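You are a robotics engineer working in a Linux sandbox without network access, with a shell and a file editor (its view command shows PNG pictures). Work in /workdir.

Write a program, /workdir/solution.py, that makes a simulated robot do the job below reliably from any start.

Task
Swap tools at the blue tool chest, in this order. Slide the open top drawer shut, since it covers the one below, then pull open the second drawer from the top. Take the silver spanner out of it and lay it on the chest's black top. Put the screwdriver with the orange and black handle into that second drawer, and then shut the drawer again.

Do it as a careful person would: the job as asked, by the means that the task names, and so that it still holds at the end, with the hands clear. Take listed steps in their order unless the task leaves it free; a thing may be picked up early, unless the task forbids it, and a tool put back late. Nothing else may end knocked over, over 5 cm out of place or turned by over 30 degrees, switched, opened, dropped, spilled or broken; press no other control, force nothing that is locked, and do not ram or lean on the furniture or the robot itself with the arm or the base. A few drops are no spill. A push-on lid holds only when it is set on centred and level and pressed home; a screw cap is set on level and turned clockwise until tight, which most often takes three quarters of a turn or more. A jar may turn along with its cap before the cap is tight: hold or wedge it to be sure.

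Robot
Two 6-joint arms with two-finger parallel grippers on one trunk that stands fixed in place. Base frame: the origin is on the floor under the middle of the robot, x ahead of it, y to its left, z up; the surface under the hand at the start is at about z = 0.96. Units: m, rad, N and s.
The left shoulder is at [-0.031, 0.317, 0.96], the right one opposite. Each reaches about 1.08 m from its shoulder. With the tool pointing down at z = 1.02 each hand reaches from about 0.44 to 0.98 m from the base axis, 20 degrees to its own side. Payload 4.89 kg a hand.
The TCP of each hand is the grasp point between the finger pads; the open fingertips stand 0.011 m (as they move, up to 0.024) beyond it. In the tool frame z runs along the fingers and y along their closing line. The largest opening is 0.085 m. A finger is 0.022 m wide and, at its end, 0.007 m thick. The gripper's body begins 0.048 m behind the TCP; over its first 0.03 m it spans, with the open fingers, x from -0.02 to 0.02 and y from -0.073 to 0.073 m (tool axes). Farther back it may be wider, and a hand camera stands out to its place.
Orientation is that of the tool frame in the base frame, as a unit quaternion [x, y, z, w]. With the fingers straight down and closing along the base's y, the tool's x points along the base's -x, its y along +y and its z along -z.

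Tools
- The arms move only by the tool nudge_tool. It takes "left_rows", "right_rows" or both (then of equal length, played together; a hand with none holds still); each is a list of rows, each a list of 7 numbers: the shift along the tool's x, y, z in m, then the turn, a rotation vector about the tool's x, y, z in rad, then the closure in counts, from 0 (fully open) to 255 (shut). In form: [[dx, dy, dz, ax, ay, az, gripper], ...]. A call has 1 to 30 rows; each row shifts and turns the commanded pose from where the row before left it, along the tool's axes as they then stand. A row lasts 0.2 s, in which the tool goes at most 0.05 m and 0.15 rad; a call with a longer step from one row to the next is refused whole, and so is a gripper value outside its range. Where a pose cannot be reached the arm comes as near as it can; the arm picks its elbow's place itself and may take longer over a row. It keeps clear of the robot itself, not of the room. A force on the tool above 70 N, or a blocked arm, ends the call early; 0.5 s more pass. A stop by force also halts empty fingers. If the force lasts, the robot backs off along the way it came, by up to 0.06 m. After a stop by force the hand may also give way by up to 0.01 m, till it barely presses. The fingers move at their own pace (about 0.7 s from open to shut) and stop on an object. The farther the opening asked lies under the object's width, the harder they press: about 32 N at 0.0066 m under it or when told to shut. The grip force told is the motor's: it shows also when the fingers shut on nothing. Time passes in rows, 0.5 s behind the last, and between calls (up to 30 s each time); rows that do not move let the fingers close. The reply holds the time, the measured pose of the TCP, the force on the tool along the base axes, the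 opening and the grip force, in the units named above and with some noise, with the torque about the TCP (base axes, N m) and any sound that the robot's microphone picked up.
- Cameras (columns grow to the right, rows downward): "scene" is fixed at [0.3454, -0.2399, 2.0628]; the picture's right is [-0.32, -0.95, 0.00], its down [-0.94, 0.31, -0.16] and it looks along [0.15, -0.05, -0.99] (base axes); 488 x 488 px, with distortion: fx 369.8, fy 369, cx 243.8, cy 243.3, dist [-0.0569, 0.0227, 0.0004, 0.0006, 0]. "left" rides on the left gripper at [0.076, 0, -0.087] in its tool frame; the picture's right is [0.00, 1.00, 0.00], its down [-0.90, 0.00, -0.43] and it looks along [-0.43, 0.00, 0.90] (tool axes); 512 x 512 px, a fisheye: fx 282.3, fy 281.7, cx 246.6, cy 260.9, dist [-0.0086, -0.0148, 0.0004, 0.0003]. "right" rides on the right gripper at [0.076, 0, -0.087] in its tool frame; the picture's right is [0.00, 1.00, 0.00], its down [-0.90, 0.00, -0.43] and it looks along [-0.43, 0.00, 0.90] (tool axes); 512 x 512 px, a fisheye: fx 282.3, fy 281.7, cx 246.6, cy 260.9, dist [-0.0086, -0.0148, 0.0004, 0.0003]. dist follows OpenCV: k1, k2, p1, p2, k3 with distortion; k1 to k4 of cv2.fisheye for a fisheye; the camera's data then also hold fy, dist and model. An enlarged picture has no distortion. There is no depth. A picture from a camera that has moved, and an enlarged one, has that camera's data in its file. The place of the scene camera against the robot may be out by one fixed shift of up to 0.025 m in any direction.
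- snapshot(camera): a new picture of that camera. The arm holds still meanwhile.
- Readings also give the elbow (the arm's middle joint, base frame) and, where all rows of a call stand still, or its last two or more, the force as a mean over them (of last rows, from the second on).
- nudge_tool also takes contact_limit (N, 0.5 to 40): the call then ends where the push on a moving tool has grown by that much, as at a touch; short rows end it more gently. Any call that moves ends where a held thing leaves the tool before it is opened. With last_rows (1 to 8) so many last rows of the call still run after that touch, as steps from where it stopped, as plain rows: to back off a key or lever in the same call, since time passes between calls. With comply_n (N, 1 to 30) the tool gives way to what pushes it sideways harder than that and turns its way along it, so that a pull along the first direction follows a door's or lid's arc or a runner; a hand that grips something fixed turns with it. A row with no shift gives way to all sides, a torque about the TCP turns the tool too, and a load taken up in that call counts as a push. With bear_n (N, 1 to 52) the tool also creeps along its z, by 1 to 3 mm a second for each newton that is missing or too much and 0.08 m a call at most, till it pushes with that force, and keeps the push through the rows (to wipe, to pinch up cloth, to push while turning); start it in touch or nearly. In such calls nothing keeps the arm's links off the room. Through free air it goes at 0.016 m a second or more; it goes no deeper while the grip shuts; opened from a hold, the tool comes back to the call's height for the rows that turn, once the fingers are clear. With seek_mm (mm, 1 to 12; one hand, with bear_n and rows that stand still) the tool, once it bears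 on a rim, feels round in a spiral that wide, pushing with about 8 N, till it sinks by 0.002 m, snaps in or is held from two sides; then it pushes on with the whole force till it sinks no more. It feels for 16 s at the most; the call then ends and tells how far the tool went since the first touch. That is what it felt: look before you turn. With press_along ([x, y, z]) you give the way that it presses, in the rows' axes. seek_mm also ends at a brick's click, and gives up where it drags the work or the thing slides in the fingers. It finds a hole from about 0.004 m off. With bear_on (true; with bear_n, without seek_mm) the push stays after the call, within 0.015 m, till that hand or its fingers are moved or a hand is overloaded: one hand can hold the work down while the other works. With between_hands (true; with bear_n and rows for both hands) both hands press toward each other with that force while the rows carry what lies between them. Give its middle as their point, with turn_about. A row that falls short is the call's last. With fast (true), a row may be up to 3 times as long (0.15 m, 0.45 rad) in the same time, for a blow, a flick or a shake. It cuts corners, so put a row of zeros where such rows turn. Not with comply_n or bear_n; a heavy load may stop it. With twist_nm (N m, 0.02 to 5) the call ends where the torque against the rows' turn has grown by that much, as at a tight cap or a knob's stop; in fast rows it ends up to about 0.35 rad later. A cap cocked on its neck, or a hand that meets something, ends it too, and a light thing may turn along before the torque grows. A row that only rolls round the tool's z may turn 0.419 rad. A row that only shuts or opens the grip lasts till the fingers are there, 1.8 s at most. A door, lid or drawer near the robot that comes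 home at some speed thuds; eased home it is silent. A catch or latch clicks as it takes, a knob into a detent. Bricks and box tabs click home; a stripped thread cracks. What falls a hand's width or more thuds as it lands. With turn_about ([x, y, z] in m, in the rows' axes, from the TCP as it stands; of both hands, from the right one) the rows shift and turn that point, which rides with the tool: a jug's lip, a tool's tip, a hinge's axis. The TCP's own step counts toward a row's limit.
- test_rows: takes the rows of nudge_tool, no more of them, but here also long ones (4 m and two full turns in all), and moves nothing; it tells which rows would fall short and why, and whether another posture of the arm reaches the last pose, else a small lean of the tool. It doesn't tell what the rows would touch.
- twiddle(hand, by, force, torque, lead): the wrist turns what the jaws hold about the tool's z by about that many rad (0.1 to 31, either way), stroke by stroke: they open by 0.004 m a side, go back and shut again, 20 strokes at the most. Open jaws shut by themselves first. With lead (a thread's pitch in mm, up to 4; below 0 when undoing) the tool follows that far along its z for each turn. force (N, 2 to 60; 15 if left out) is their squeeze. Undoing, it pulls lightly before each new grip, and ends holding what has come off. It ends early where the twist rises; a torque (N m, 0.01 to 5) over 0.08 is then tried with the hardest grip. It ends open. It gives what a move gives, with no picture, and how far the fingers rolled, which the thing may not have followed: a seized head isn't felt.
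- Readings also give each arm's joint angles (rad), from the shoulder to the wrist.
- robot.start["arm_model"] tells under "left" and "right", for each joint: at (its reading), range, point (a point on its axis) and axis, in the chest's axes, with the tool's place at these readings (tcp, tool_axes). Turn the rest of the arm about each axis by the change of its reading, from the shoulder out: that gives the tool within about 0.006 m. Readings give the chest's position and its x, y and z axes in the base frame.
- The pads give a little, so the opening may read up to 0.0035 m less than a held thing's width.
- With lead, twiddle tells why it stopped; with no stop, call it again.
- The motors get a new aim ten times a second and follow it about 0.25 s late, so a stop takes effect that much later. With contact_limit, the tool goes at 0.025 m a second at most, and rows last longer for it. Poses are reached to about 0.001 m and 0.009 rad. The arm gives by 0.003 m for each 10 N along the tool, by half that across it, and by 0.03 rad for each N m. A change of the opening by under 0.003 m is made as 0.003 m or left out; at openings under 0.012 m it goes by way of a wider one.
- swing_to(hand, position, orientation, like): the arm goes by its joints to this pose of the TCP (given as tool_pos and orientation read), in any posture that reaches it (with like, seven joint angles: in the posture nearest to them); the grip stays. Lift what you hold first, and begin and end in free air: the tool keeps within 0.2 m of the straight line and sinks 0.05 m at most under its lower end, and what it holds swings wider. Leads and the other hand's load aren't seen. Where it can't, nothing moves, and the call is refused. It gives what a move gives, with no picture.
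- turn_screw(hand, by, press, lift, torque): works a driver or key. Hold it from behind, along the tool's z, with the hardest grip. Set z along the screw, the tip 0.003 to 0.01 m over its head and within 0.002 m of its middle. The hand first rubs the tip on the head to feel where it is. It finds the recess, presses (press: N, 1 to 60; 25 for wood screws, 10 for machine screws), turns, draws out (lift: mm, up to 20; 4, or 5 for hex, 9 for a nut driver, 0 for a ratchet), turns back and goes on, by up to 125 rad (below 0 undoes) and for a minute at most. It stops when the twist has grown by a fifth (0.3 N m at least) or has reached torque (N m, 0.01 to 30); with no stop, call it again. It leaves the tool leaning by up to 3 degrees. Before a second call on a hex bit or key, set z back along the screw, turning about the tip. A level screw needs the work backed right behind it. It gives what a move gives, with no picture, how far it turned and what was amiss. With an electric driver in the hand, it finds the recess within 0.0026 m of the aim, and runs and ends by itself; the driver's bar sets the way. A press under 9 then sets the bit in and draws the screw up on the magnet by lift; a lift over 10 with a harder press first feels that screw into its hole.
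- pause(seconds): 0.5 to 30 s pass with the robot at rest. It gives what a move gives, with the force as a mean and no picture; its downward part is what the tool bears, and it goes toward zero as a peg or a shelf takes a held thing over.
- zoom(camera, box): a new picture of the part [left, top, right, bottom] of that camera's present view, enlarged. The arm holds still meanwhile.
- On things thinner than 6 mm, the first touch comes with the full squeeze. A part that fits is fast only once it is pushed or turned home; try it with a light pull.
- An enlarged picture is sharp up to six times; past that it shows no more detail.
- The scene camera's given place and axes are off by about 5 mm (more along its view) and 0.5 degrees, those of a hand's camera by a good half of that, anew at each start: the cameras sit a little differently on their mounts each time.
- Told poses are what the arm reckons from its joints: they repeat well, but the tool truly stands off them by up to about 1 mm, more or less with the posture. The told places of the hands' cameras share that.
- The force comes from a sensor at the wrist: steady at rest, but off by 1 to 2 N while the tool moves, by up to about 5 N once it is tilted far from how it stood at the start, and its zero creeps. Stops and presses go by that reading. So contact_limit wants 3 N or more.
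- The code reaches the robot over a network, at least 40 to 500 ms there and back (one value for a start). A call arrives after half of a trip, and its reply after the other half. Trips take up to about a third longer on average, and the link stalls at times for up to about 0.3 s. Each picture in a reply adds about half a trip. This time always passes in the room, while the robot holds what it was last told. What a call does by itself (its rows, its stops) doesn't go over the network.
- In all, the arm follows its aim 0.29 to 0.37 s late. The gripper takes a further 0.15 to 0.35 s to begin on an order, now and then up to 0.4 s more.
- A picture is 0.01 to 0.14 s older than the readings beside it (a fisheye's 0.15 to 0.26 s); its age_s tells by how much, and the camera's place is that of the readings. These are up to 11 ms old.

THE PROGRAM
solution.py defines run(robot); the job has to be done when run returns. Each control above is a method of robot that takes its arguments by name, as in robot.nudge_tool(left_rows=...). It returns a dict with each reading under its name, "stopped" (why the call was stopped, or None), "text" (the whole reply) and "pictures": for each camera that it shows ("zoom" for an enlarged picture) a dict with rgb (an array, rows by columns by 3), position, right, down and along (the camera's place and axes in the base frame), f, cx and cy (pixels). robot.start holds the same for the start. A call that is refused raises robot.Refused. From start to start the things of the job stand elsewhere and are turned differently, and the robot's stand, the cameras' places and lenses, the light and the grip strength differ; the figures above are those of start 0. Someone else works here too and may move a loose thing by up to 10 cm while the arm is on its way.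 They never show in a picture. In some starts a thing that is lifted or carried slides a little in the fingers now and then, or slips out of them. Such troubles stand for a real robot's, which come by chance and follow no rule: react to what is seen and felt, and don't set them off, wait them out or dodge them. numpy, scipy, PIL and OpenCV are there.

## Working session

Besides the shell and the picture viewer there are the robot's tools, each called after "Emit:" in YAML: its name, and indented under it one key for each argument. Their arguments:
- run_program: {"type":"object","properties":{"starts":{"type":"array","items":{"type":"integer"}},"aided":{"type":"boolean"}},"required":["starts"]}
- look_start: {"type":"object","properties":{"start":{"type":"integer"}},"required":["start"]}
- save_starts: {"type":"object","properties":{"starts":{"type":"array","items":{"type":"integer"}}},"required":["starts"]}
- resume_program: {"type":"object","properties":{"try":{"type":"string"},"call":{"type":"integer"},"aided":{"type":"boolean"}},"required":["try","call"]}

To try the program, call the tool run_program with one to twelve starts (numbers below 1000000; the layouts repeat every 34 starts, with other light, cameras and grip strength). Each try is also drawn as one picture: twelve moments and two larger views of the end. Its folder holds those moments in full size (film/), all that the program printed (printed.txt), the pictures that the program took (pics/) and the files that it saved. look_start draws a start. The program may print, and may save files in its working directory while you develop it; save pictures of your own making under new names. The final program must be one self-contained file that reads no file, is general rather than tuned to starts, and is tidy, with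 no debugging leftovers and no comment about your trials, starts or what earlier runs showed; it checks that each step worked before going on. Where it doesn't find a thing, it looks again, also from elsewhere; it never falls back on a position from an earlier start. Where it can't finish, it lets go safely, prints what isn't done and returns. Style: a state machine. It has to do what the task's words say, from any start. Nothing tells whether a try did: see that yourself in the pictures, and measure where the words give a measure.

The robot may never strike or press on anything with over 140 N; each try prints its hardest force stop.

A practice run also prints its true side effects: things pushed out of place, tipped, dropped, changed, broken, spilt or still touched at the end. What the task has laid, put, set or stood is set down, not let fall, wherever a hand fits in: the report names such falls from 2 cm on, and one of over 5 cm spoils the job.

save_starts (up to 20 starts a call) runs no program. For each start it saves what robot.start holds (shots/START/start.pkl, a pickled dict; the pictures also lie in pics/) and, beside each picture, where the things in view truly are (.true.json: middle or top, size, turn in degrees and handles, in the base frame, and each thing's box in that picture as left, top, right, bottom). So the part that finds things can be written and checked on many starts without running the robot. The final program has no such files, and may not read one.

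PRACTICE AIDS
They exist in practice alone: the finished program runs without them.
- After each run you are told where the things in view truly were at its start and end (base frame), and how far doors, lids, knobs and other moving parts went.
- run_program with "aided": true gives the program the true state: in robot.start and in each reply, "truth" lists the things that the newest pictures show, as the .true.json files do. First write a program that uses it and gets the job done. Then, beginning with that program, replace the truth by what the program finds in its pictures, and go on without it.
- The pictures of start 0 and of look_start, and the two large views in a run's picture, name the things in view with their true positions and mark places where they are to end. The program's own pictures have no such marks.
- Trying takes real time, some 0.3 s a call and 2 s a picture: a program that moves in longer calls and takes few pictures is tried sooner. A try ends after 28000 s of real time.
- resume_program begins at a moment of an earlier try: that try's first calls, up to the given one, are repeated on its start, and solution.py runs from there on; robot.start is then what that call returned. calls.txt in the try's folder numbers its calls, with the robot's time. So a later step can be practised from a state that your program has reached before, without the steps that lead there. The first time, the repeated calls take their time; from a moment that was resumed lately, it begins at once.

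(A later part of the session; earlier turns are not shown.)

```bash
cd /workdir; cat dev/p4_move.py
```

```text
# ---------------------------------------------------------------- moving

def best_first(options, penalty):
    """Yield (cost, option) pairs' options by cost plus penalty; a penalty of None drops one."""
    heap = [(cost, rank, False, option) for rank, (cost, option) in enumerate(options)]
    heapq.heapify(heap)
    while heap:
        cost, rank, judged, option = heapq.heappop(heap)
        if judged:
            yield option
            continue
        extra = penalty(option)
        if extra is not None:
            heapq.heappush(heap, (cost + extra, rank, True, option))


class Arm:
    """One arm: its readings, the pose it was last sent to, and straight moves."""

    def __init__(self, cell, side):
        self.cell, self.side = cell, side
        self.model = ArmModel(cell.reading, side)
        self.aim = self.pose
        self.closure = 0
        self.load = np.zeros((0, 4))
        self.rest = Pose(np.array([0.36, -0.34, 1.28]) * self.model.mirror, tool_axes(-UP, np.array([-1.0, 0, 0])))

    @property
    def pose(self):
        reading = self.cell.reading
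        return Pose(np.array(reading[self.side + "_tool_pos"]),
                    Rotation.from_quat(reading[self.side + "_orientation"]).as_matrix())

    @property
    def opening(self):
        return self.cell.reading[self.side + "_gripper_width"]

    def spheres(self, pose, opening, load):
        """Joint angles and the spheres of links, hand and load in the base frame; None if out of reach."""
        solved = self.model.solve(pose)
        if solved is None:
            return None
        hand = np.vstack([hand_spheres(opening), load])
        hand[:, :3] = pose.point + hand[:, :3] @ pose.axes.T
        return solved[0], np.vstack([hand, solved[1]])

    def line(self, start, end, step=0.04, turn_step=0.12):
        """Poses along a straight move; the last joint goes the way that its range allows."""
        ends = [self.model.solve(pose) for pose in (start, end)]
        spins = [0.0, 0.0] if None in ends else [joints[5] * self.model.mirror[1] for joints, _ in ends]
        first = start.axes @ turn(UP, -spins[0])
        swing = turn_between(first, end.axes @ turn(UP, -spins[1]))
        spin = spins[1] - spins[0]
        angle = np.linalg.norm(swing[:2]) + max(abs(swing[2] + spin), 1e-6)
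        count = math.ceil(max(np.linalg.norm(end.point - start.point) / step, angle / turn_step))
        return [Pose(start.point + t * (end.point - start.point), first @ turn(swing, t) @ turn(UP, spins[0] + t * spin))
                for t in np.arange(1, count + 1) / count]

    def path(self, corners, **steps):
        return [pose for a, b in zip(corners, corners[1:]) for pose in self.line(a, b, **steps)]

    def rows(self, poses):
        return [[*map(float, a.axes.T @ (b.point - a.point)), *map(float, turn_between(a.axes, b.axes)), self.closure]
                for a, b in zip([self.aim] + poses, poses)]

    def agrees(self, corners):
        """Whether the robot's own check finds every pose along these corners reachable."""
        poses = self.path([self.aim] + corners, step=0.15, turn_step=0.45)
        if len(poses) > 30:
            poses = self.path([self.aim] + corners, step=0.4, turn_step=1.0)
        try:
            reply = self.cell.robot.test_rows(**{self.side + "_rows": self.rows(poses)})
        except self.cell.robot.Refused:
            return True
        return "fall short" not in reply["text"]

    def follow(self, poses, **limits):
        """Go through the poses; False if a touch, or anything else, ended the move early."""
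        for first in range(0, len(poses), 30):
            part = poses[first:first + 30]
            stopped = self.cell.nudge(**{self.side + "_rows": self.rows(part)}, **limits)
            self.aim, pose = part[-1], self.pose
            off = np.linalg.norm(pose.point - self.aim.point)
            turned = np.linalg.norm(turn_between(pose.axes, self.aim.axes))
            if stopped or off > 0.0025 or turned > 0.02:
                self.aim = pose
            if stopped or off > 0.01 or turned > 0.06:
                return False
        return True

    def shift(self, shift, step=0.02, **limits):
        return self.follow(self.line(self.aim, shifted(self.aim, shift), step), **limits)

    def set_opening(self, opening, wait=True):
        closure = round(255 * (1 - opening / FULL_OPENING))
        changed, self.closure = closure != self.closure, closure
        if wait and (changed or abs(self.opening - opening) > 0.004):
            self.follow([self.aim])

    def look(self):
        reply = self.cell.robot.snapshot(camera=self.side)
        return View(reply["pictures"][self.side], self.pose, min(self.opening, FULL_OPENING))


class Cell:
    """The robot in its room: both arms, the chest, and ways that keep clear of them."""

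    def __init__(self, robot):
        self.robot = robot
        self.reading = robot.start
        self.arms = [Arm(self, "right"), Arm(self, "left")]
        self.chest = None

    def nudge(self, **arguments):
        self.reading = self.robot.nudge_tool(**arguments)
        return self.reading["stopped"]

    def other(self, arm):
        return self.arms[arm is self.arms[0]]

    def room(self, arm, poses, opening, load=None, sunk=0.0, tips=True):
        """Least clearance and least joint margin over the poses; None if one is out of reach.

        The other arm counts as standing at rest. Without `tips` the pads are left out.
        """
        other = self.other(arm)
        _, resting = other.spheres(other.rest, FULL_OPENING, other.load)
        boxes = np.array([PLATE, POLE]), self.chest.boxes(sunk) if self.chest else None
        clearance, margin = math.inf, math.inf
        for pose in poses:
            placed = arm.spheres(pose, opening, arm.load if load is None else load)
            if placed is None:
                return None
            joints, spheres = placed
            centres, radii = np.hsplit(spheres[0 if tips else 12:], [3])
            gaps = [box_distances(centres, boxes[0]) - 0.02,
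                    (np.linalg.norm(centres[:, None] - resting[:, :3], axis=2) - resting[:, 3]).min(axis=1) - 0.03]
            if self.chest:
                gaps.append(box_distances(self.chest.to_local(centres), boxes[1]))
            clearance = min(clearance, (np.min(gaps, axis=0) - radii[:, 0]).min())
            margin = min(margin, arm.model.margin(joints))
        return clearance, margin

    def penalty(self, arm, poses, opening, least=0.004, **options):
        """Cost for tight room or joints near their ends at these poses; None if they will not do."""
        room = self.room(arm, poses, opening, **options)
        if room is None or room[0] < least or room[1] < 0.08:
            return None
        return 2500 * max(0, 0.016 - room[0]) + 60 * max(0, 0.35 - room[1])

    def route(self, arm, start, goal, opening, load=None):
        """Corners of a clear way between two poses, or None."""
        def raised(pose, z):
            return shifted(pose, max(0, z - pose.point[2]) * UP)

        def backed(pose, by):
            return shifted(pose, by * self.chest.out)

        ways = [[]]
        if self.chest:
            gap = (PULL_U + PANEL_U[0] + self.chest.drawn[1]) / 2
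            crosswise = Pose(backed(start, gap - self.chest.to_local(start.point)[0]).point, goal.axes)
            for z in (1.03, 1.07, 1.15):
                up, over = raised(start, z), raised(goal, z)
                ways += [[up], [over], [up, over], [backed(up, 0.06), backed(over, 0.06)]]
                if len(arm.load if load is None else load) and start.point[2] < TOP_Z:
                    ways += [[crosswise, raised(crosswise, z), over]]
        ends = self.room(arm, [start, goal], opening, load, sunk=-0.03)
        if ends is None:
            return None
        for least in (0.02, 0.005):
            for via in ways:
                room = self.room(arm, arm.path([start] + via + [goal]), opening, load, sunk=-0.03)
                if room and room[0] >= min(least, ends[0] - 0.002) and room[1] >= min(0.08, ends[1] - 0.03):
                    return via + [goal]
        return None

    def park(self, arm):
        if np.linalg.norm(arm.aim.point - arm.rest.point) > 0.02 and not self.travel(arm, arm.rest):
            raise Trouble(f"the {arm.side} arm found no way to its rest")

    def travel(self, arm, goal, opening=None, then=(), step=0.04):
        """Go to the goal by a clear way, if the poses in `then` can be reached after it."""
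        widest = min(max(arm.opening, opening or 0), FULL_OPENING)
        corners = self.route(arm, arm.aim, goal, widest)
        if corners is None:
            return False
        if goal is not arm.rest:
            self.park(self.other(arm))
        if not arm.agrees(corners + list(then)):
            return False
        if opening is not None:
            arm.set_opening(opening, wait=False)
        if not arm.follow(arm.path([arm.aim] + corners, step=step, turn_step=3 * step)):
            raise Trouble(f"the {arm.side} arm was stopped on its way")
        if opening is not None:
            arm.set_opening(opening)
        return True

    def change_cost(self, arm):
        """A small cost for waking an arm while the other one is already at work."""
        other = self.other(arm)
        return 4 * (np.linalg.norm(other.aim.point - other.rest.point) > 0.02)

    def survey(self, target, distance, slant, bearing=0):
        """A hand camera's view of a point, from about this distance, slant and side."""
        def stand(arm, more_distance, more_slant, more_bearing):
            toward = turn(UP, math.radians(bearing + more_bearing)) @ -self.chest.out
            sight, fingers = (math.sin(a) * toward - math.cos(a) * UP
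                              for a in np.radians([slant + more_slant, slant + more_slant - 16]))
            axes = tool_axes(fingers, -toward - UP)
            return arm, Pose(target - (distance + more_distance) * sight - axes @ CAMERA, axes)

        options = [(300 * abs(d) + abs(s) + 0.3 * abs(b) + self.change_cost(arm), stand(arm, d, s, b))
                   for arm in self.arms for d in (0, -0.05, 0.05) for s in (0, 8, -8, 16) for b in (0, -25, 25)]
        for arm, pose in best_first(options, lambda o: self.penalty(o[0], [o[1]], FULL_OPENING, 0.01, sunk=-0.03)):
            if self.travel(arm, pose, FULL_OPENING):
                arm.follow([arm.aim])
                return arm.look()
        raise Trouble("no viewpoint can be reached")

    def overview(self):
        """The fixed camera's view, with both arms out of the way."""
        for arm in self.arms:
            self.park(arm)
        return View(self.robot.snapshot(camera="scene")["pictures"]["scene"])
```

```bash
cd /workdir; cat dev/p5_job.py; ls runs/008_start1
```

```text
# ---------------------------------------------------------------- the job

HOVER = 0.07            # a hand waits this far short of a grip or of a place
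BELOW = 0.012           # surfaces count as this much lower for a hand that is to touch them


def grip_pose(thing, lie, flip, lean, roll, shift):
    """The pose with the open fingertips astride a tool and just on the surface under it."""
    axes = turn(lie.way, math.radians(roll)) @ tool_axes(-UP, flip * lie.way) @ turn((0, 1, 0), math.radians(lean))
    opening = grip_opening(thing, roll)
    sag = 0.011 * abs(axes[2, 0]) + (opening / 2 + 0.007) * abs(axes[2, 1])
    past_axis = (thing.height - sag) / -axes[2, 2]
    return Pose(lie.point + shift * lie.way + (past_axis - tip_reach(opening)) * axes[:, 2], axes)


def grip_opening(thing, roll):
    """A rolled hand comes with a narrower opening, or its lower finger would land too soon."""
    return thing.opening - 0.0006 * abs(roll)


def backed_off(pose, distance=HOVER):
    return shifted(pose, -distance * pose.axes[:, 2])


class Job:
    """The state machine. Each state does one step, checks it and returns the next state."""

    def __init__(self, robot):
        self.cell = Cell(robot)
        self.arm = None
        self.thing = SPANNER
        self.lies = {}
        self.held = None
        self.to_do = ["shut the top drawer", "open the second drawer", "lay the spanner on the top",
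                      "put the screwdriver into the second drawer", "shut the second drawer"]

    @property
    def chest(self):
        return self.cell.chest

    def run(self):
        state, visits = self.find_chest, {}
        while state:
            key = state.__name__, len(self.to_do)
            visits[key] = visits.get(key, 0) + 1
            if visits[key] > 8:
                return self.give_up()
            print("state", state.__name__, self.thing.name, self.cell.reading["clock"])
            try:
                state = state()
            except Trouble as trouble:
                print(f"{state.__name__}: {trouble}")

    def give_up(self):
        print("Not done: " + "; ".join(self.to_do))

    # ------------------------------------------------ the chest and its drawers

    def find_chest(self):
        cell = self.cell
        views = [View(cell.robot.start["pictures"][arm.side], arm.pose) for arm in cell.arms]
        overview = cell.overview()
        cell.chest, _ = fit_chest([overview], spot_chest(overview))
        cell.chest.drawn[0] = see_drawer(overview, cell.chest, 0) or TRAVEL
        views.append(cell.survey(cell.chest.at(0.06, 0, TOP_Z), 0.47, 38))
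        chest, sides = fit_chest(views, cell.chest)
        if sides[0] < 0.08 or sides[2:].max() < 0.08:
            raise Trouble("the chest is not clearly in view")
        cell.chest = chest
        drawn = [see_drawer(view, chest, 0) for view in views]
        chest.drawn[0] = float(np.median([d for d in drawn if d is not None] or [0]))
        return self.shut_top

    def push_in(self, index, until):
        """Push a drawer by its pull with the shut fingers, till it is out by `until` or home."""
        cell, chest = self.cell, self.chest

        def touching(v, lean, bearing, drawn):
            toward = turn(UP, math.radians(bearing)) @ -chest.out
            axes = tool_axes(math.sin(math.radians(lean)) * toward - math.cos(math.radians(lean)) * UP, -toward)
            corner = axes @ (-0.011, 0, tip_reach(0))
            return Pose(chest.at(PULL_U + drawn, v, PULL_Z[index]) - corner, axes)

        def penalty(option):
            arm, place = option
            costs = []
            for drawn in np.linspace(start, until, 4):
                chest.drawn[index] = drawn
                costs.append(cell.penalty(arm, [touching(*place, drawn), touching(*place, drawn + 0.035)], 0, tips=False))
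            chest.drawn[index] = start
            return None if None in costs else max(costs)

        start = chest.drawn[index]
        options = [(60 * abs(v) + 0.2 * abs(lean - 30) + 0.2 * abs(bearing) + cell.change_cost(arm), (arm, (v, lean, bearing)))
                   for arm in cell.arms for v in (0, -0.08, 0.08, -0.16, 0.16)
                   for lean in (10, 20, 30, 40, 50) for bearing in (0, -20, 20)]
        for arm, place in best_first(options, penalty):
            end = touching(*place, until)
            if cell.travel(arm, touching(*place, start + 0.035), 0, then=[end]):
                break
        else:
            raise Trouble("the drawer's pull is out of reach")
        if until:
            arm.follow(arm.line(arm.aim, end), contact_limit=40)
        else:
            if arm.follow(arm.line(arm.aim, shifted(end, 0.014 * chest.out)), contact_limit=40):
                arm.shift(-0.03 * chest.out, step=0.002, contact_limit=20)
        left = (arm.pose.point - end.point) @ chest.out + until
        arm.shift(0.035 * chest.out)
        chest.drawn[index] = max(left, 0.0)
        return left

    def shut_top(self):
        left = self.push_in(0, 0)
        if abs(left) > 0.013:
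            raise Trouble(f"the top drawer stopped {left:.3f} m from home")
        self.chest.origin += left * self.chest.out
        self.chest.drawn[0] = 0.0
        self.to_do.pop(0)
        return self.unlatch

    def unlatch(self):
        """Pinch the second pull with a level hand and draw it out of its catch."""
        cell, chest = self.cell, self.chest
        stroke, opening = 0.085, 0.055

        def pinching(v, bearing, camera_side, drawn):
            axes = tool_axes(turn(UP, math.radians(bearing)) @ -chest.out, camera_side * chest.side)
            return Pose(chest.at(PULL_U - 0.001 + drawn, v, PULL_Z[1]), axes)

        def penalty(option):
            arm, place = option
            return cell.penalty(arm, [pinching(*place, drawn) for drawn in (0.012, 0.06, stroke + 0.04)],
                                opening, tips=False)

        options = [(40 * abs(v) + 0.3 * abs(bearing) + cell.change_cost(arm), (arm, (v, bearing, side)))
                   for arm in cell.arms for v in (0, -0.07, 0.07, -0.14, 0.14, -0.21, 0.21)
                   for bearing in (0, -12, 12, -24, 24) for side in (1, -1)]
        for arm, place in best_first(options, penalty):
            grip = pinching(*place, 0)
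            if cell.travel(arm, pinching(*place, 0.06), opening, then=[grip, pinching(*place, stroke + 0.04)]):
                break
        else:
            raise Trouble("the second pull is out of reach")
        arm.follow(arm.line(arm.aim, grip), contact_limit=8)
        arm.set_opening(0)
        held = abs(arm.opening - PULL_HEIGHT) < 0.006
        held = held and arm.shift(0.02 * chest.out, step=0.003) and arm.shift((stroke - 0.02) * chest.out, step=0.008)
        held = held and abs(arm.opening - PULL_HEIGHT) < 0.006
        chest.drawn[1] = max(0.0, (arm.pose.point - grip.point) @ chest.out)
        arm.set_opening(opening)
        arm.shift(0.04 * chest.out)
        if not held:
            raise Trouble("the fingers lost the second pull")
        return self.draw_out

    def draw_out(self):
        """Hook the shut fingers behind the second drawer's front and pull it open."""
        cell, chest = self.cell, self.chest
        start, goal = chest.drawn[1], chest.free_travel()

        def hooking(v, lean, camera_side, drawn):
            axes = tool_axes(-math.sin(math.radians(lean)) * chest.out - math.cos(math.radians(lean)) * UP,
                             turn(UP, math.radians(camera_side)) @ chest.out)
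            on_edge = axes @ (0, 0, tip_reach(0) - 0.016)
            return Pose(chest.at(PANEL_U[0] + drawn - 0.012, v, PANEL_Z[1]) - on_edge, axes)

        def penalty(option):
            arm, place = option
            entry = hooking(*place, start - 0.012)
            costs = [cell.penalty(arm, [backed_off(entry), entry], 0, tips=False)]
            chest.drawn[1] = goal
            costs.append(cell.penalty(arm, [hooking(*place, goal - 0.012)], 0, tips=False))
            chest.drawn[1] = start
            return None if None in costs else max(costs)

        options = [(60 * abs(v) + 0.3 * lean + 0.03 * side + cell.change_cost(arm), (arm, (v, lean, side)))
                   for arm in cell.arms for v in (0, -0.08, 0.08, -0.16, 0.16)
                   for lean in (12, 18, 24, 30) for side in (0, 180)]
        for arm, place in best_first(options, penalty):
            entry, end = hooking(*place, start - 0.012), hooking(*place, goal)
            if cell.travel(arm, backed_off(entry, 0.05), 0, then=[entry, end]):
                break
        else:
            raise Trouble("the second drawer's front is out of reach")
        if arm.follow(arm.line(arm.aim, entry), contact_limit=6):
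            arm.follow(arm.line(arm.aim, end), contact_limit=40)
            chest.drawn[1] = max(start, goal + (arm.pose.point - end.point) @ chest.out)
            arm.shift(-0.012 * chest.out)
        arm.follow(arm.line(arm.aim, backed_off(arm.aim, 0.06)))
        self.view = self.look_into_drawer()
        seen = see_drawer(self.view, chest, 1)
        print("drawn", chest.drawn, seen)
        if seen is None or seen < goal - 0.02:
            chest.drawn[1] = seen or 0.0
            raise Trouble("the second drawer is not open")
        self.to_do.pop(0)
        return self.find_thing

    def look_into_drawer(self, v=0, slant=5, bearing=0):
        return self.cell.survey(self.chest.at(BODY[0] + self.chest.drawn[1] / 2, v, FLOOR_Z), 0.4, slant, bearing)

    def shut_second(self):
        if self.chest.drawn[1] > 0.2:
            self.push_in(1, 0.12)
            return self.shut_second
        left = self.push_in(1, 0)
        if abs(left) > 0.006:
            raise Trouble(f"the second drawer stopped {left:.3f} m from home")
        self.chest.drawn[1] = 0.0
        self.to_do.pop(0)
        return self.finish

    def finish(self):
        self.cell.overview()

    # ------------------------------------------------ the tools

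    def look_at_top(self, v=0, slant=30, bearing=0):
        return self.cell.survey(self.chest.at(0.03, v, TOP_Z), 0.43, slant, bearing)

    def in_drawer(self, lie):
        return lie.point[2] < WALL_Z

    def note(self, view):
        """Note where the view shows the tools; returns those that it shows."""
        found = see_things(view, self.chest)
        self.lies.update(found)
        return found

    def find_thing(self):
        look = self.look_into_drawer if self.thing is SPANNER else self.look_at_top
        if self.thing not in self.note(look()):
            raise Trouble("not seen")
        return self.grip

    def grips(self):
        """Ways to take the present tool where it lies, best first, as (arm, pose, opening)."""
        cell, thing, lie = self.cell, self.thing, self.lies[self.thing]

        def built(option):
            arm, shape = option
            return arm, grip_pose(thing, lie, *shape), grip_opening(thing, shape[2])

        def penalty(option):
            arm, pose, opening = built(option)
            cost = cell.penalty(arm, [pose, backed_off(pose)], opening, sunk=BELOW + 0.006)
            return cost if cost is None else cost + 3 * np.linalg.norm(turn_between(arm.aim.axes, pose.axes))

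        options = [(abs(lean) + 2.5 * abs(roll) + 500 * abs(shift) + cell.change_cost(arm), (arm, (flip, lean, roll, shift)))
                   for arm in cell.arms for flip in (1, -1) for lean in range(-40, 61, 5)
                   for roll in thing.rolls for shift in thing.shifts]
        return map(built, best_first(options, penalty))

    def grip(self):
        cell, thing = self.cell, self.thing
        for arm, pose, opening in self.grips():
            if cell.travel(arm, backed_off(pose), opening, then=[pose]):
                break
        else:
            raise Trouble(f"the {thing.name} is out of reach")
        self.arm, before = arm, self.lies[thing]
        arm.follow([arm.aim])
        if thing not in self.note(arm.look()):
            return self.find_thing
        lie = self.lies[thing]
        swing = math.asin(cross(before.way, lie.way)[2]) * np.sign(before.way @ lie.way)
        if np.linalg.norm(lie.point - before.point) > 0.015 or abs(swing) > 0.2:
            print("moved", before, lie)
            return self.grip
        spin = turn(UP, swing)
        pose = Pose(lie.point + spin @ (pose.point - before.point), spin @ pose.axes)
        fingers = pose.axes[:, 2]
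        arm.follow(arm.line(arm.aim, backed_off(pose, 0.045)))
        arm.follow(arm.line(arm.aim, backed_off(pose, 0.01)), contact_limit=5)
        arm.shift(0.02 * fingers, step=0.002, contact_limit=4)
        short = (pose.point - arm.pose.point) @ fingers
        print("short", short)
        arm.shift(-(tip_reach(thing.held[0]) - tip_reach(opening)) * fingers * (thing is SPANNER) - 0.001 * UP)
        arm.set_opening(0)
        print("grip", arm.opening)
        if not thing.held[0] < arm.opening < thing.held[1]:
            arm.set_opening(opening)
            arm.shift(-HOVER * fingers)
            return self.find_thing
        self.held = arm.pose, lie
        return self.carry

    def holding(self):
        return self.thing.held[0] < self.arm.opening < self.thing.held[1]

    def places(self):
        """Poses in which the held tool lies well within its goal surface, best first."""
        cell, chest, arm, thing = self.cell, self.chest, self.arm, self.thing
        grip, lie = self.held
        if thing is SPANNER:
            z, low, high = TOP_Z, (-RIM_INNER[0], -RIM_INNER[1]), RIM_INNER
        else:
            z, low, high = FLOOR_Z, (PULL_U, -INSIDE_V), (PANEL_U[0] + chest.drawn[1], INSIDE_V)
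        others = [thing_spheres(other, at) for other, at in self.lies.items() if other is not thing]

        def placed(u, v, spin):
            return Lie(chest.at(u, v, z + thing.height), turn(UP, spin) @ lie.way)

        def pose_for(u, v, spin):
            return Pose(placed(u, v, spin).point + turn(UP, spin) @ (grip.point - lie.point), turn(UP, spin) @ grip.axes)

        def penalty(place):
            spheres = thing_spheres(thing, placed(*place))
            flat = chest.to_local(spheres[:, :3])[:, :2]
            edge = (np.minimum(flat - low, high - flat).min(axis=1) - spheres[:, 3]).min()
            apart = min([np.linalg.norm(spheres[:, None, :3] - other[:, :3], axis=2).min() for other in others] + [1])
            if edge < 0.015 or apart < 0.08:
                return None
            pose = pose_for(*place)
            cost = cell.penalty(arm, [pose, backed_off(pose, 0.05)], thing.opening, load=np.zeros((0, 4)), sunk=BELOW + 0.006)
            return cost if cost is None else cost + 600 * max(0, 0.07 - edge) + 300 * max(0, 0.17 - apart)

        here = chest.to_local(lie.point)
        options = [(30 * math.hypot(u - here[0], v - here[1]) + 3 * abs(spin), (u, v, spin))
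                   for u in np.arange(low[0] + 0.04, high[0] - 0.03, 0.025) for v in np.arange(-0.24, 0.241, 0.04)
                   for spin in np.radians(np.arange(-180, 180, 15))]
        return ((pose_for(*place), placed(*place)) for place in best_first(options, penalty))

    def carry(self):
        cell, arm, thing = self.cell, self.arm, self.thing
        grip, lie = self.held
        load = thing_spheres(thing, lie)
        load[:, :3] = (load[:, :3] - grip.point) @ grip.axes
        arm.load = load
        arm.shift(-0.05 * grip.axes[:, 2], step=0.01)
        if self.holding():
            arm.look()
            for pose, goal in self.places():
                try:
                    if cell.travel(arm, backed_off(pose, 0.05), then=[pose], step=0.025):
                        break
                except Trouble:
                    break
            else:
                raise Trouble("no place")
        arm.load = np.zeros((0, 4))
        if not self.holding():
            print("lost it")
            return self.find_thing
        arm.look()
        fingers = pose.axes[:, 2]
        if arm.follow(arm.line(arm.aim, backed_off(pose, 0.01)), contact_limit=5):
            arm.shift(0.025 * fingers, step=0.002, contact_limit=4)
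        print("short", (pose.point - arm.pose.point) @ fingers, arm.opening)
        arm.set_opening(arm.opening + 0.02)
        arm.shift(-HOVER * fingers)
        arm.set_opening(FULL_OPENING)
        self.note(arm.look())
        self.to_do.pop(0)
        if thing is SPANNER:
            self.thing = SCREWDRIVER
            return self.find_thing
        self.look_into_drawer()
        return self.shut_second


def run(robot):
    Job(robot).run()
calls.txt
film
film.png
pics
printed.txt
solution.py
views.json
```

View /workdir/runs/008_start1/film.png

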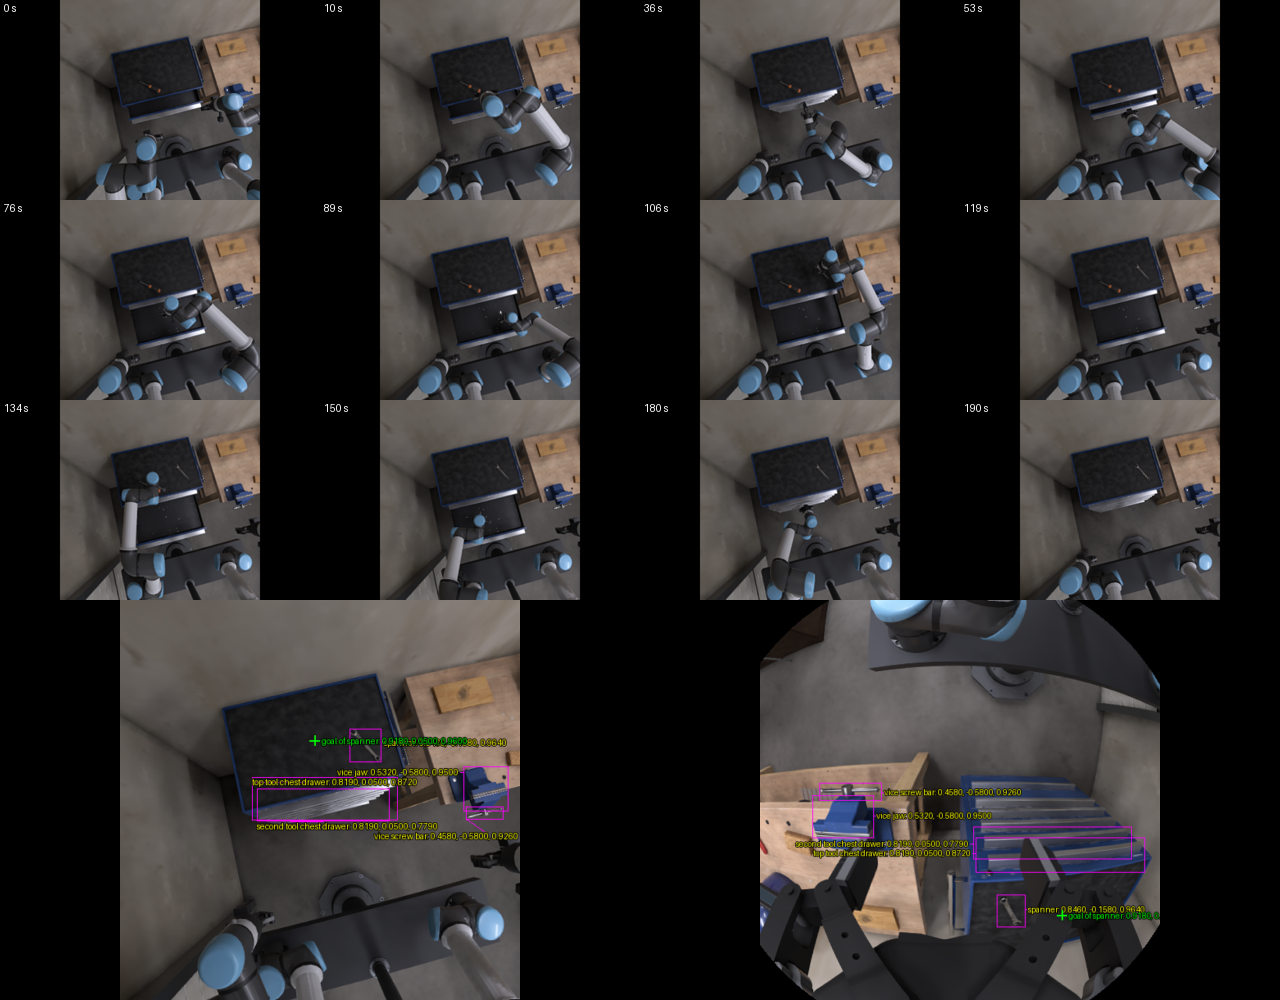

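```bash
cd /workdir; cat runs/008_start1/printed.txt | cut -c1-220; ls runs/008_start1/pics
```

```text
state find_chest spanner 0.0
    2.3 r 6  [0.3598, -0.3395, 1.2795] F [0.2, 0.3, 0.0] w 0.0853 0.0 q [-0.19, -0.42, 1.53, 1.12, 1.57, -0.18]  
    4.5 l 5  [0.3603, 0.3402, 1.2794] F [-0.5, 0.5, -0.1] w 0.0853 0.0 q [-0.19, -0.42, 1.53, 1.12, 1.57, -0.19]  
    9.3 r 13  [0.6616, 0.0613, 1.2782] F [0.6, 0.9, 0.0] w 0.0853 0.1 q [0.56, 0.59, 0.57, 1.49, 1.78, 0.53]  
    10.3 r 1  [0.6615, 0.061, 1.2785] F [0.8, 0.7, 0.1] w 0.0853 0.0 q [0.56, 0.58, 0.58, 1.49, 1.78, 0.53]  
state shut_top spanner 10.3
    14.1 r 10  [0.4783, 0.0431, 0.9321] F [1.8, 0.9, -0.1] w 0.0 23.5 q [0.76, 0.35, 1.94, 2.69, 1.93, 0.68]  
    20.7 r 4 40 [0.6236, 0.0437, 0.9326] F [1.0, 1.3, 0.1] w 0.0 23.4 q [0.6, 0.54, 1.65, 2.63, 1.86, 0.53]  ['heard: click']
    23.5 r 15 20 [0.6328, 0.0433, 0.9335] F [0.3, 0.4, -0.4] w 0.0 22.6 q [0.59, 0.55, 1.62, 2.61, 1.85, 0.53] stopped in row 10 (right hand): the force on the tool changed by as much as was asked; the commanded pose now
    24.7 r 2  [0.5986, 0.0435, 0.9329] F [1.9, 1.1, -0.3] w 0.0 23.9 q [0.62, 0.5, 1.71, 2.66, 1.87, 0.56]  
state unlatch spanner 24.7
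    30.5 r 23  [0.597, 0.0437, 0.8223] F [5.2, 3.1, -0.5] w 0.0549 0.0 q [0.76, 1.26, 1.55, 4.39, 2.33, -1.58]  
    33.8 r 2 8 [0.6571, 0.0435, 0.8232] F [5.3, 3.0, -0.8] w 0.0549 0.0 q [0.68, 1.29, 1.43, 4.3, 2.25, -1.57]  
    36.2 r 1  [0.6569, 0.0436, 0.8224] F [3.8, 3.1, -3.1] w 0.0232 28.8 q [0.68, 1.29, 1.43, 4.31, 2.25, -1.58]  
    38.6 r 7  [0.6402, 0.0438, 0.8225] F [13.3, 4.8, -5.1] w 0.0236 28.5 q [0.7, 1.28, 1.46, 4.33, 2.27, -1.58]  
    41.3 r 9  [0.5731, 0.0436, 0.8223] F [8.6, 4.8, -6.6] w 0.0232 28.6 q [0.79, 1.25, 1.58, 4.43, 2.36, -1.59]  
    44.0 r 1  [0.5732, 0.0437, 0.8211] F [5.9, 3.0, -0.7] w 0.0552 0.1 q [0.79, 1.26, 1.58, 4.43, 2.36, -1.59]  
    45.5 r 3  [0.5317, 0.0438, 0.8238] F [5.9, 3.3, -0.6] w 0.0552 0.0 q [0.85, 1.24, 1.65, 4.48, 2.41, -1.59]  
state draw_out spanner 45.5
    52.9 r 30  [0.5615, 0.0419, 1.0292] F [0.8, 0.2, -0.1] w 0.0 21.8 q [0.63, 0.34, 1.61, 2.29, 1.81, 0.6]  
    54.6 r 4  [0.6209, 0.042, 0.8923] F [0.8, 0.8, -0.2] w 0.0 22.3 q [0.58, 0.58, 1.64, 2.58, 1.79, 0.54]  
    57.5 r 2 6 [0.6419, 0.0424, 0.8454] F [1.1, 0.6, 0.2] w 0.0 21.9 q [0.56, 0.68, 1.61, 2.66, 1.79, 0.52]  
    69.5 r 7 40 [0.3629, 0.0425, 0.8479] F [5.8, -1.0, 1.9] w 0.0 19.5 q [0.89, 0.38, 2.12, 2.77, 1.89, 0.85]  
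    70.6 r 1  [0.3738, 0.0433, 0.8469] F [0.8, 0.4, -0.1] w 0.0 22.0 q [0.87, 0.39, 2.11, 2.77, 1.88, 0.83]  
    71.8 r 2  [0.3498, 0.0428, 0.902] F [1.3, 1.0, -0.7] w 0.0 21.8 q [0.91, 0.25, 2.09, 2.62, 1.89, 0.87]  
    74.5 r 7  [0.5364, 0.0419, 1.0566] F [0.5, -0.1, -0.4] w 0.0853 0.0 q [0.53, 0.48, 1.17, 1.47, 1.47, 0.52]  
    75.6 r 1  [0.536, 0.042, 1.0566] F [0.3, -0.2, -0.1] w 0.0853 0.1 q [0.53, 0.48, 1.17, 1.48, 1.47, 0.52]  
drawn [0.0, np.float64(0.34819291649171474)] 0.3340000000000003
state find_thing spanner 75.6
    77.3 r 1  [0.536, 0.042, 1.0566] F [0.1, -0.1, -0.1] w 0.0853 0.1 q [0.53, 0.48, 1.17, 1.48, 1.47, 0.52]  
    78.4 r 1  [0.536, 0.042, 1.0566] F [0.4, -0.4, -0.1] w 0.0853 0.0 q [0.53, 0.48, 1.17, 1.48, 1.47, 0.52]  
state grip spanner 78.4
    81.4 r 7  [0.4751, -0.1126, 0.8506] F [0.5, 0.2, 0.1] w 0.0425 0.0 q [0.37, 0.29, 2.06, 2.34, 1.56, -0.08]  
    82.4 r 1  [0.4753, -0.1123, 0.8508] F [0.5, 0.3, 0.0] w 0.0425 0.0 q [0.37, 0.29, 2.06, 2.34, 1.57, -0.08]  
    83.9 r 1  [0.4751, -0.1122, 0.8261] F [0.4, 0.2, 0.0] w 0.0425 0.1 q [0.37, 0.34, 2.08, 2.41, 1.57, -0.08]  
    86.4 r 1 5 [0.4748, -0.1119, 0.7898] F [0.2, 0.1, -0.1] w 0.0425 0.0 q [0.37, 0.41, 2.1, 2.51, 1.57, -0.08]  
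    88.6 r 11 4 [0.475, -0.1117, 0.7807] F [-0.4, -0.3, 0.5] w 0.0425 0.1 q [0.38, 0.43, 2.11, 2.53, 1.57, -0.08] stopped in row 7 (right hand): the force on the tool changed by as much as was asked; the commanded pose n
short -0.0007270691990836076
    89.7 r 1  [0.4751, -0.1116, 0.7818] F [-0.3, -0.2, 0.2] w 0.0425 0.0 q [0.37, 0.43, 2.11, 2.53, 1.57, -0.08]  
    91.3 r 1  [0.4752, -0.1117, 0.7827] F [0.3, -0.8, 2.3] w 0.0136 29.0 q [0.37, 0.43, 2.11, 2.53, 1.57, -0.08]  
grip 0.0136
state carry spanner 91.3
    93.4 r 6  [0.4754, -0.1124, 0.8316] F [0.4, -0.1, -1.3] w 0.0136 29.0 q [0.37, 0.32, 2.08, 2.4, 1.57, -0.08]  
    100.1 r 24  [0.848, -0.1583, 1.0343] F [0.4, -0.1, -0.9] w 0.0136 28.5 q [0.16, 0.9, 0.54, 1.43, 1.57, -0.3]  
    103.0 r 2 5 [0.8476, -0.1585, 0.9945] F [0.1, -0.1, -0.3] w 0.0136 28.8 q [0.16, 0.88, 0.67, 1.55, 1.57, -0.3]  
    105.5 r 13 4 [0.8478, -0.1586, 0.984] F [-0.3, -0.3, 0.0] w 0.0136 28.8 q [0.16, 0.88, 0.7, 1.58, 1.57, -0.3] stopped in row 9 (right hand): the force on the tool changed by as much as was asked; the commanded pose n
short 0.00030620470334123033 0.0136
    107.0 r 1  [0.8478, -0.1586, 0.984] F [0.2, -0.1, -0.2] w 0.0335 0.0 q [0.16, 0.88, 0.7, 1.57, 1.57, -0.3]  
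    108.7 r 4  [0.8477, -0.1583, 1.0533] F [0.5, 0.3, -0.2] w 0.0335 0.0 q [0.16, 0.91, 0.47, 1.38, 1.57, -0.3]  
    110.5 r 1  [0.8477, -0.1582, 1.0536] F [0.0, -0.4, -0.5] w 0.0853 0.0 q [0.16, 0.91, 0.47, 1.37, 1.57, -0.3]  
state find_thing screwdriver 110.5
    113.7 r 8  [0.7239, 0.0429, 1.2463] F [1.3, 0.7, -0.3] w 0.0853 0.1 q [0.5, 0.68, 0.52, 1.54, 1.76, 0.48]  
    114.8 r 1  [0.7238, 0.0431, 1.2465] F [1.1, 0.5, 0.1] w 0.0853 0.0 q [0.5, 0.68, 0.52, 1.54, 1.75, 0.47]  
state grip screwdriver 114.8
    119.2 r 14  [0.3578, -0.338, 1.2784] F [-0.1, -0.4, -0.4] w 0.0853 0.0 q [-0.18, -0.43, 1.54, 1.12, 1.57, -0.18]  
    123.1 l 14  [0.7706, 0.1032, 1.0491] F [-0.4, -0.1, -0.4] w 0.0623 0.1 q [0.25, 0.7, 0.85, 1.55, 1.57, 1.12]  
    124.1 l 1  [0.7695, 0.1033, 1.0487] F [-0.4, -0.2, -0.2] w 0.0623 0.0 q [0.25, 0.7, 0.86, 1.56, 1.57, 1.12]  
    125.6 l 1  [0.7694, 0.1035, 1.0239] F [-0.6, 0.1, -0.1] w 0.0623 0.0 q [0.25, 0.7, 0.92, 1.62, 1.57, 1.12]  
    128.0 l 1 5 [0.7695, 0.1035, 0.9886] F [-0.5, -0.1, -0.1] w 0.0623 0.1 q [0.25, 0.71, 1.0, 1.71, 1.57, 1.12]  
    130.6 l 11 4 [0.7697, 0.1031, 0.9782] F [-0.4, -0.3, 0.8] w 0.0623 0.1 q [0.25, 0.71, 1.01, 1.73, 1.57, 1.12] stopped in row 9 (left hand): the force on the tool changed by as much as was asked; the commanded pose no
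short -0.00043487193748037445
    131.6 l 1  [0.7697, 0.1031, 0.9782] F [-0.1, -0.4, 2.2] w 0.0623 0.2 q [0.25, 0.71, 1.01, 1.73, 1.57, 1.12]  
    134.4 l 1  [0.7695, 0.1033, 0.9829] F [-1.3, 0.8, 11.2] w 0.0332 25.7 q [0.25, 0.71, 1.0, 1.72, 1.57, 1.12]  
grip 0.0332
state carry screwdriver 134.4
    136.5 l 5  [0.7691, 0.1032, 1.0272] F [-0.2, -0.2, -0.9] w 0.0332 25.8 q [0.25, 0.7, 0.92, 1.61, 1.57, 1.12]  
    141.9 l 19  [0.515, 0.1226, 0.8319] F [-0.6, -0.2, -0.3] w 0.0332 25.8 q [0.33, 0.37, 2.0, 2.38, 1.57, 1.46]  
    144.8 l 1 5 [0.5148, 0.1223, 0.7916] F [-0.7, 0.1, -0.7] w 0.0332 26.0 q [0.33, 0.45, 2.03, 2.48, 1.57, 1.46]  
    147.0 l 13 4 [0.5149, 0.1221, 0.7819] F [-0.4, -0.4, 0.2] w 0.0332 25.5 q [0.33, 0.47, 2.03, 2.51, 1.57, 1.46] stopped in row 7 (left hand): the force on the tool changed by as much as was asked; the commanded pose n
short -7.608772334861818e-07 0.0332
    148.5 l 1  [0.5149, 0.1221, 0.7819] F [-0.2, 0.2, -0.1] w 0.0533 0.1 q [0.33, 0.47, 2.03, 2.51, 1.57, 1.46]  
    150.1 l 4  [0.5146, 0.1224, 0.8517] F [-0.6, -0.1, -0.6] w 0.0533 0.0 q [0.33, 0.34, 1.99, 2.33, 1.57, 1.46]  
    151.6 l 1  [0.5146, 0.1223, 0.8523] F [-0.8, -0.4, -0.3] w 0.0853 0.0 q [0.33, 0.33, 1.99, 2.33, 1.57, 1.46]  
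    155.6 l 12  [0.5346, 0.0424, 1.0573] F [0.6, 0.2, 0.0] w 0.0853 0.0 q [0.42, 0.35, 1.35, 1.51, 1.5, 0.42]  
    156.6 l 1  [0.5349, 0.0424, 1.0573] F [0.8, 0.2, -0.2] w 0.0853 0.0 q [0.42, 0.35, 1.35, 1.51, 1.5, 0.42]  
state shut_second screwdriver 156.6
    160.0 l 9  [0.2496, 0.0427, 0.8397] F [-3.6, -2.2, -0.7] w 0.0 22.1 q [1.04, 0.22, 2.47, 2.97, 2.02, 0.98]  
    171.4 l 7 40 [0.5123, 0.043, 0.8388] F [-7.6, -2.1, 0.5] w 0.0 22.1 q [0.58, 0.46, 2.13, 3.03, 1.85, 0.52]  
    172.6 l 2  [0.4781, 0.0428, 0.8387] F [-3.1, -1.7, -1.0] w 0.0 22.3 q [0.62, 0.43, 2.19, 3.06, 1.87, 0.56]  
state shut_second screwdriver 172.6
    173.9 l 1  [0.4772, 0.0427, 0.8389] F [-2.9, -1.9, -0.7] w 0.0 22.2 q [0.62, 0.43, 2.19, 3.06, 1.87, 0.56]  
    180.5 l 4 40 [0.6189, 0.0436, 0.8387] F [-3.7, -1.9, -0.3] w 0.0 22.6 q [0.48, 0.59, 1.9, 2.96, 1.81, 0.42]  ['heard: click']
    183.7 l 15 20 [0.6329, 0.0436, 0.8386] F [-4.5, -1.4, -0.5] w 0.0 22.6 q [0.47, 0.6, 1.87, 2.93, 1.8, 0.41] stopped in row 12 (left hand): the force on the tool changed by as much as was asked; the commanded pose now
    184.9 l 2  [0.5984, 0.0439, 0.8384] F [-3.1, -1.7, -0.7] w 0.0 22.4 q [0.49, 0.56, 1.95, 2.98, 1.81, 0.44]  
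state finish screwdriver 184.9
    189.2 l 15  [0.3576, 0.3388, 1.2785] F [-0.6, -0.5, 0.0] w 0.0 22.5 q [-0.18, -0.43, 1.54, 1.12, 1.57, -0.18]  
000_left.json
000_left.png
000_right.json
000_right.png
000_scene.json
000_scene.png
005_scene.json
005_scene.png
010_right.json
010_right.png
041_right.json
041_right.png
045_right.json
045_right.png
050_right.json
050_right.png
058_right.json
058_right.png
063_right.json
063_right.png
070_right.json
070_right.png
075_right.json
075_right.png
082_left.json
082_left.png
091_left.json
091_left.png
095_left.json
095_left.png
102_left.json
102_left.png
106_left.json
106_left.png
121_scene.json
121_scene.png
```

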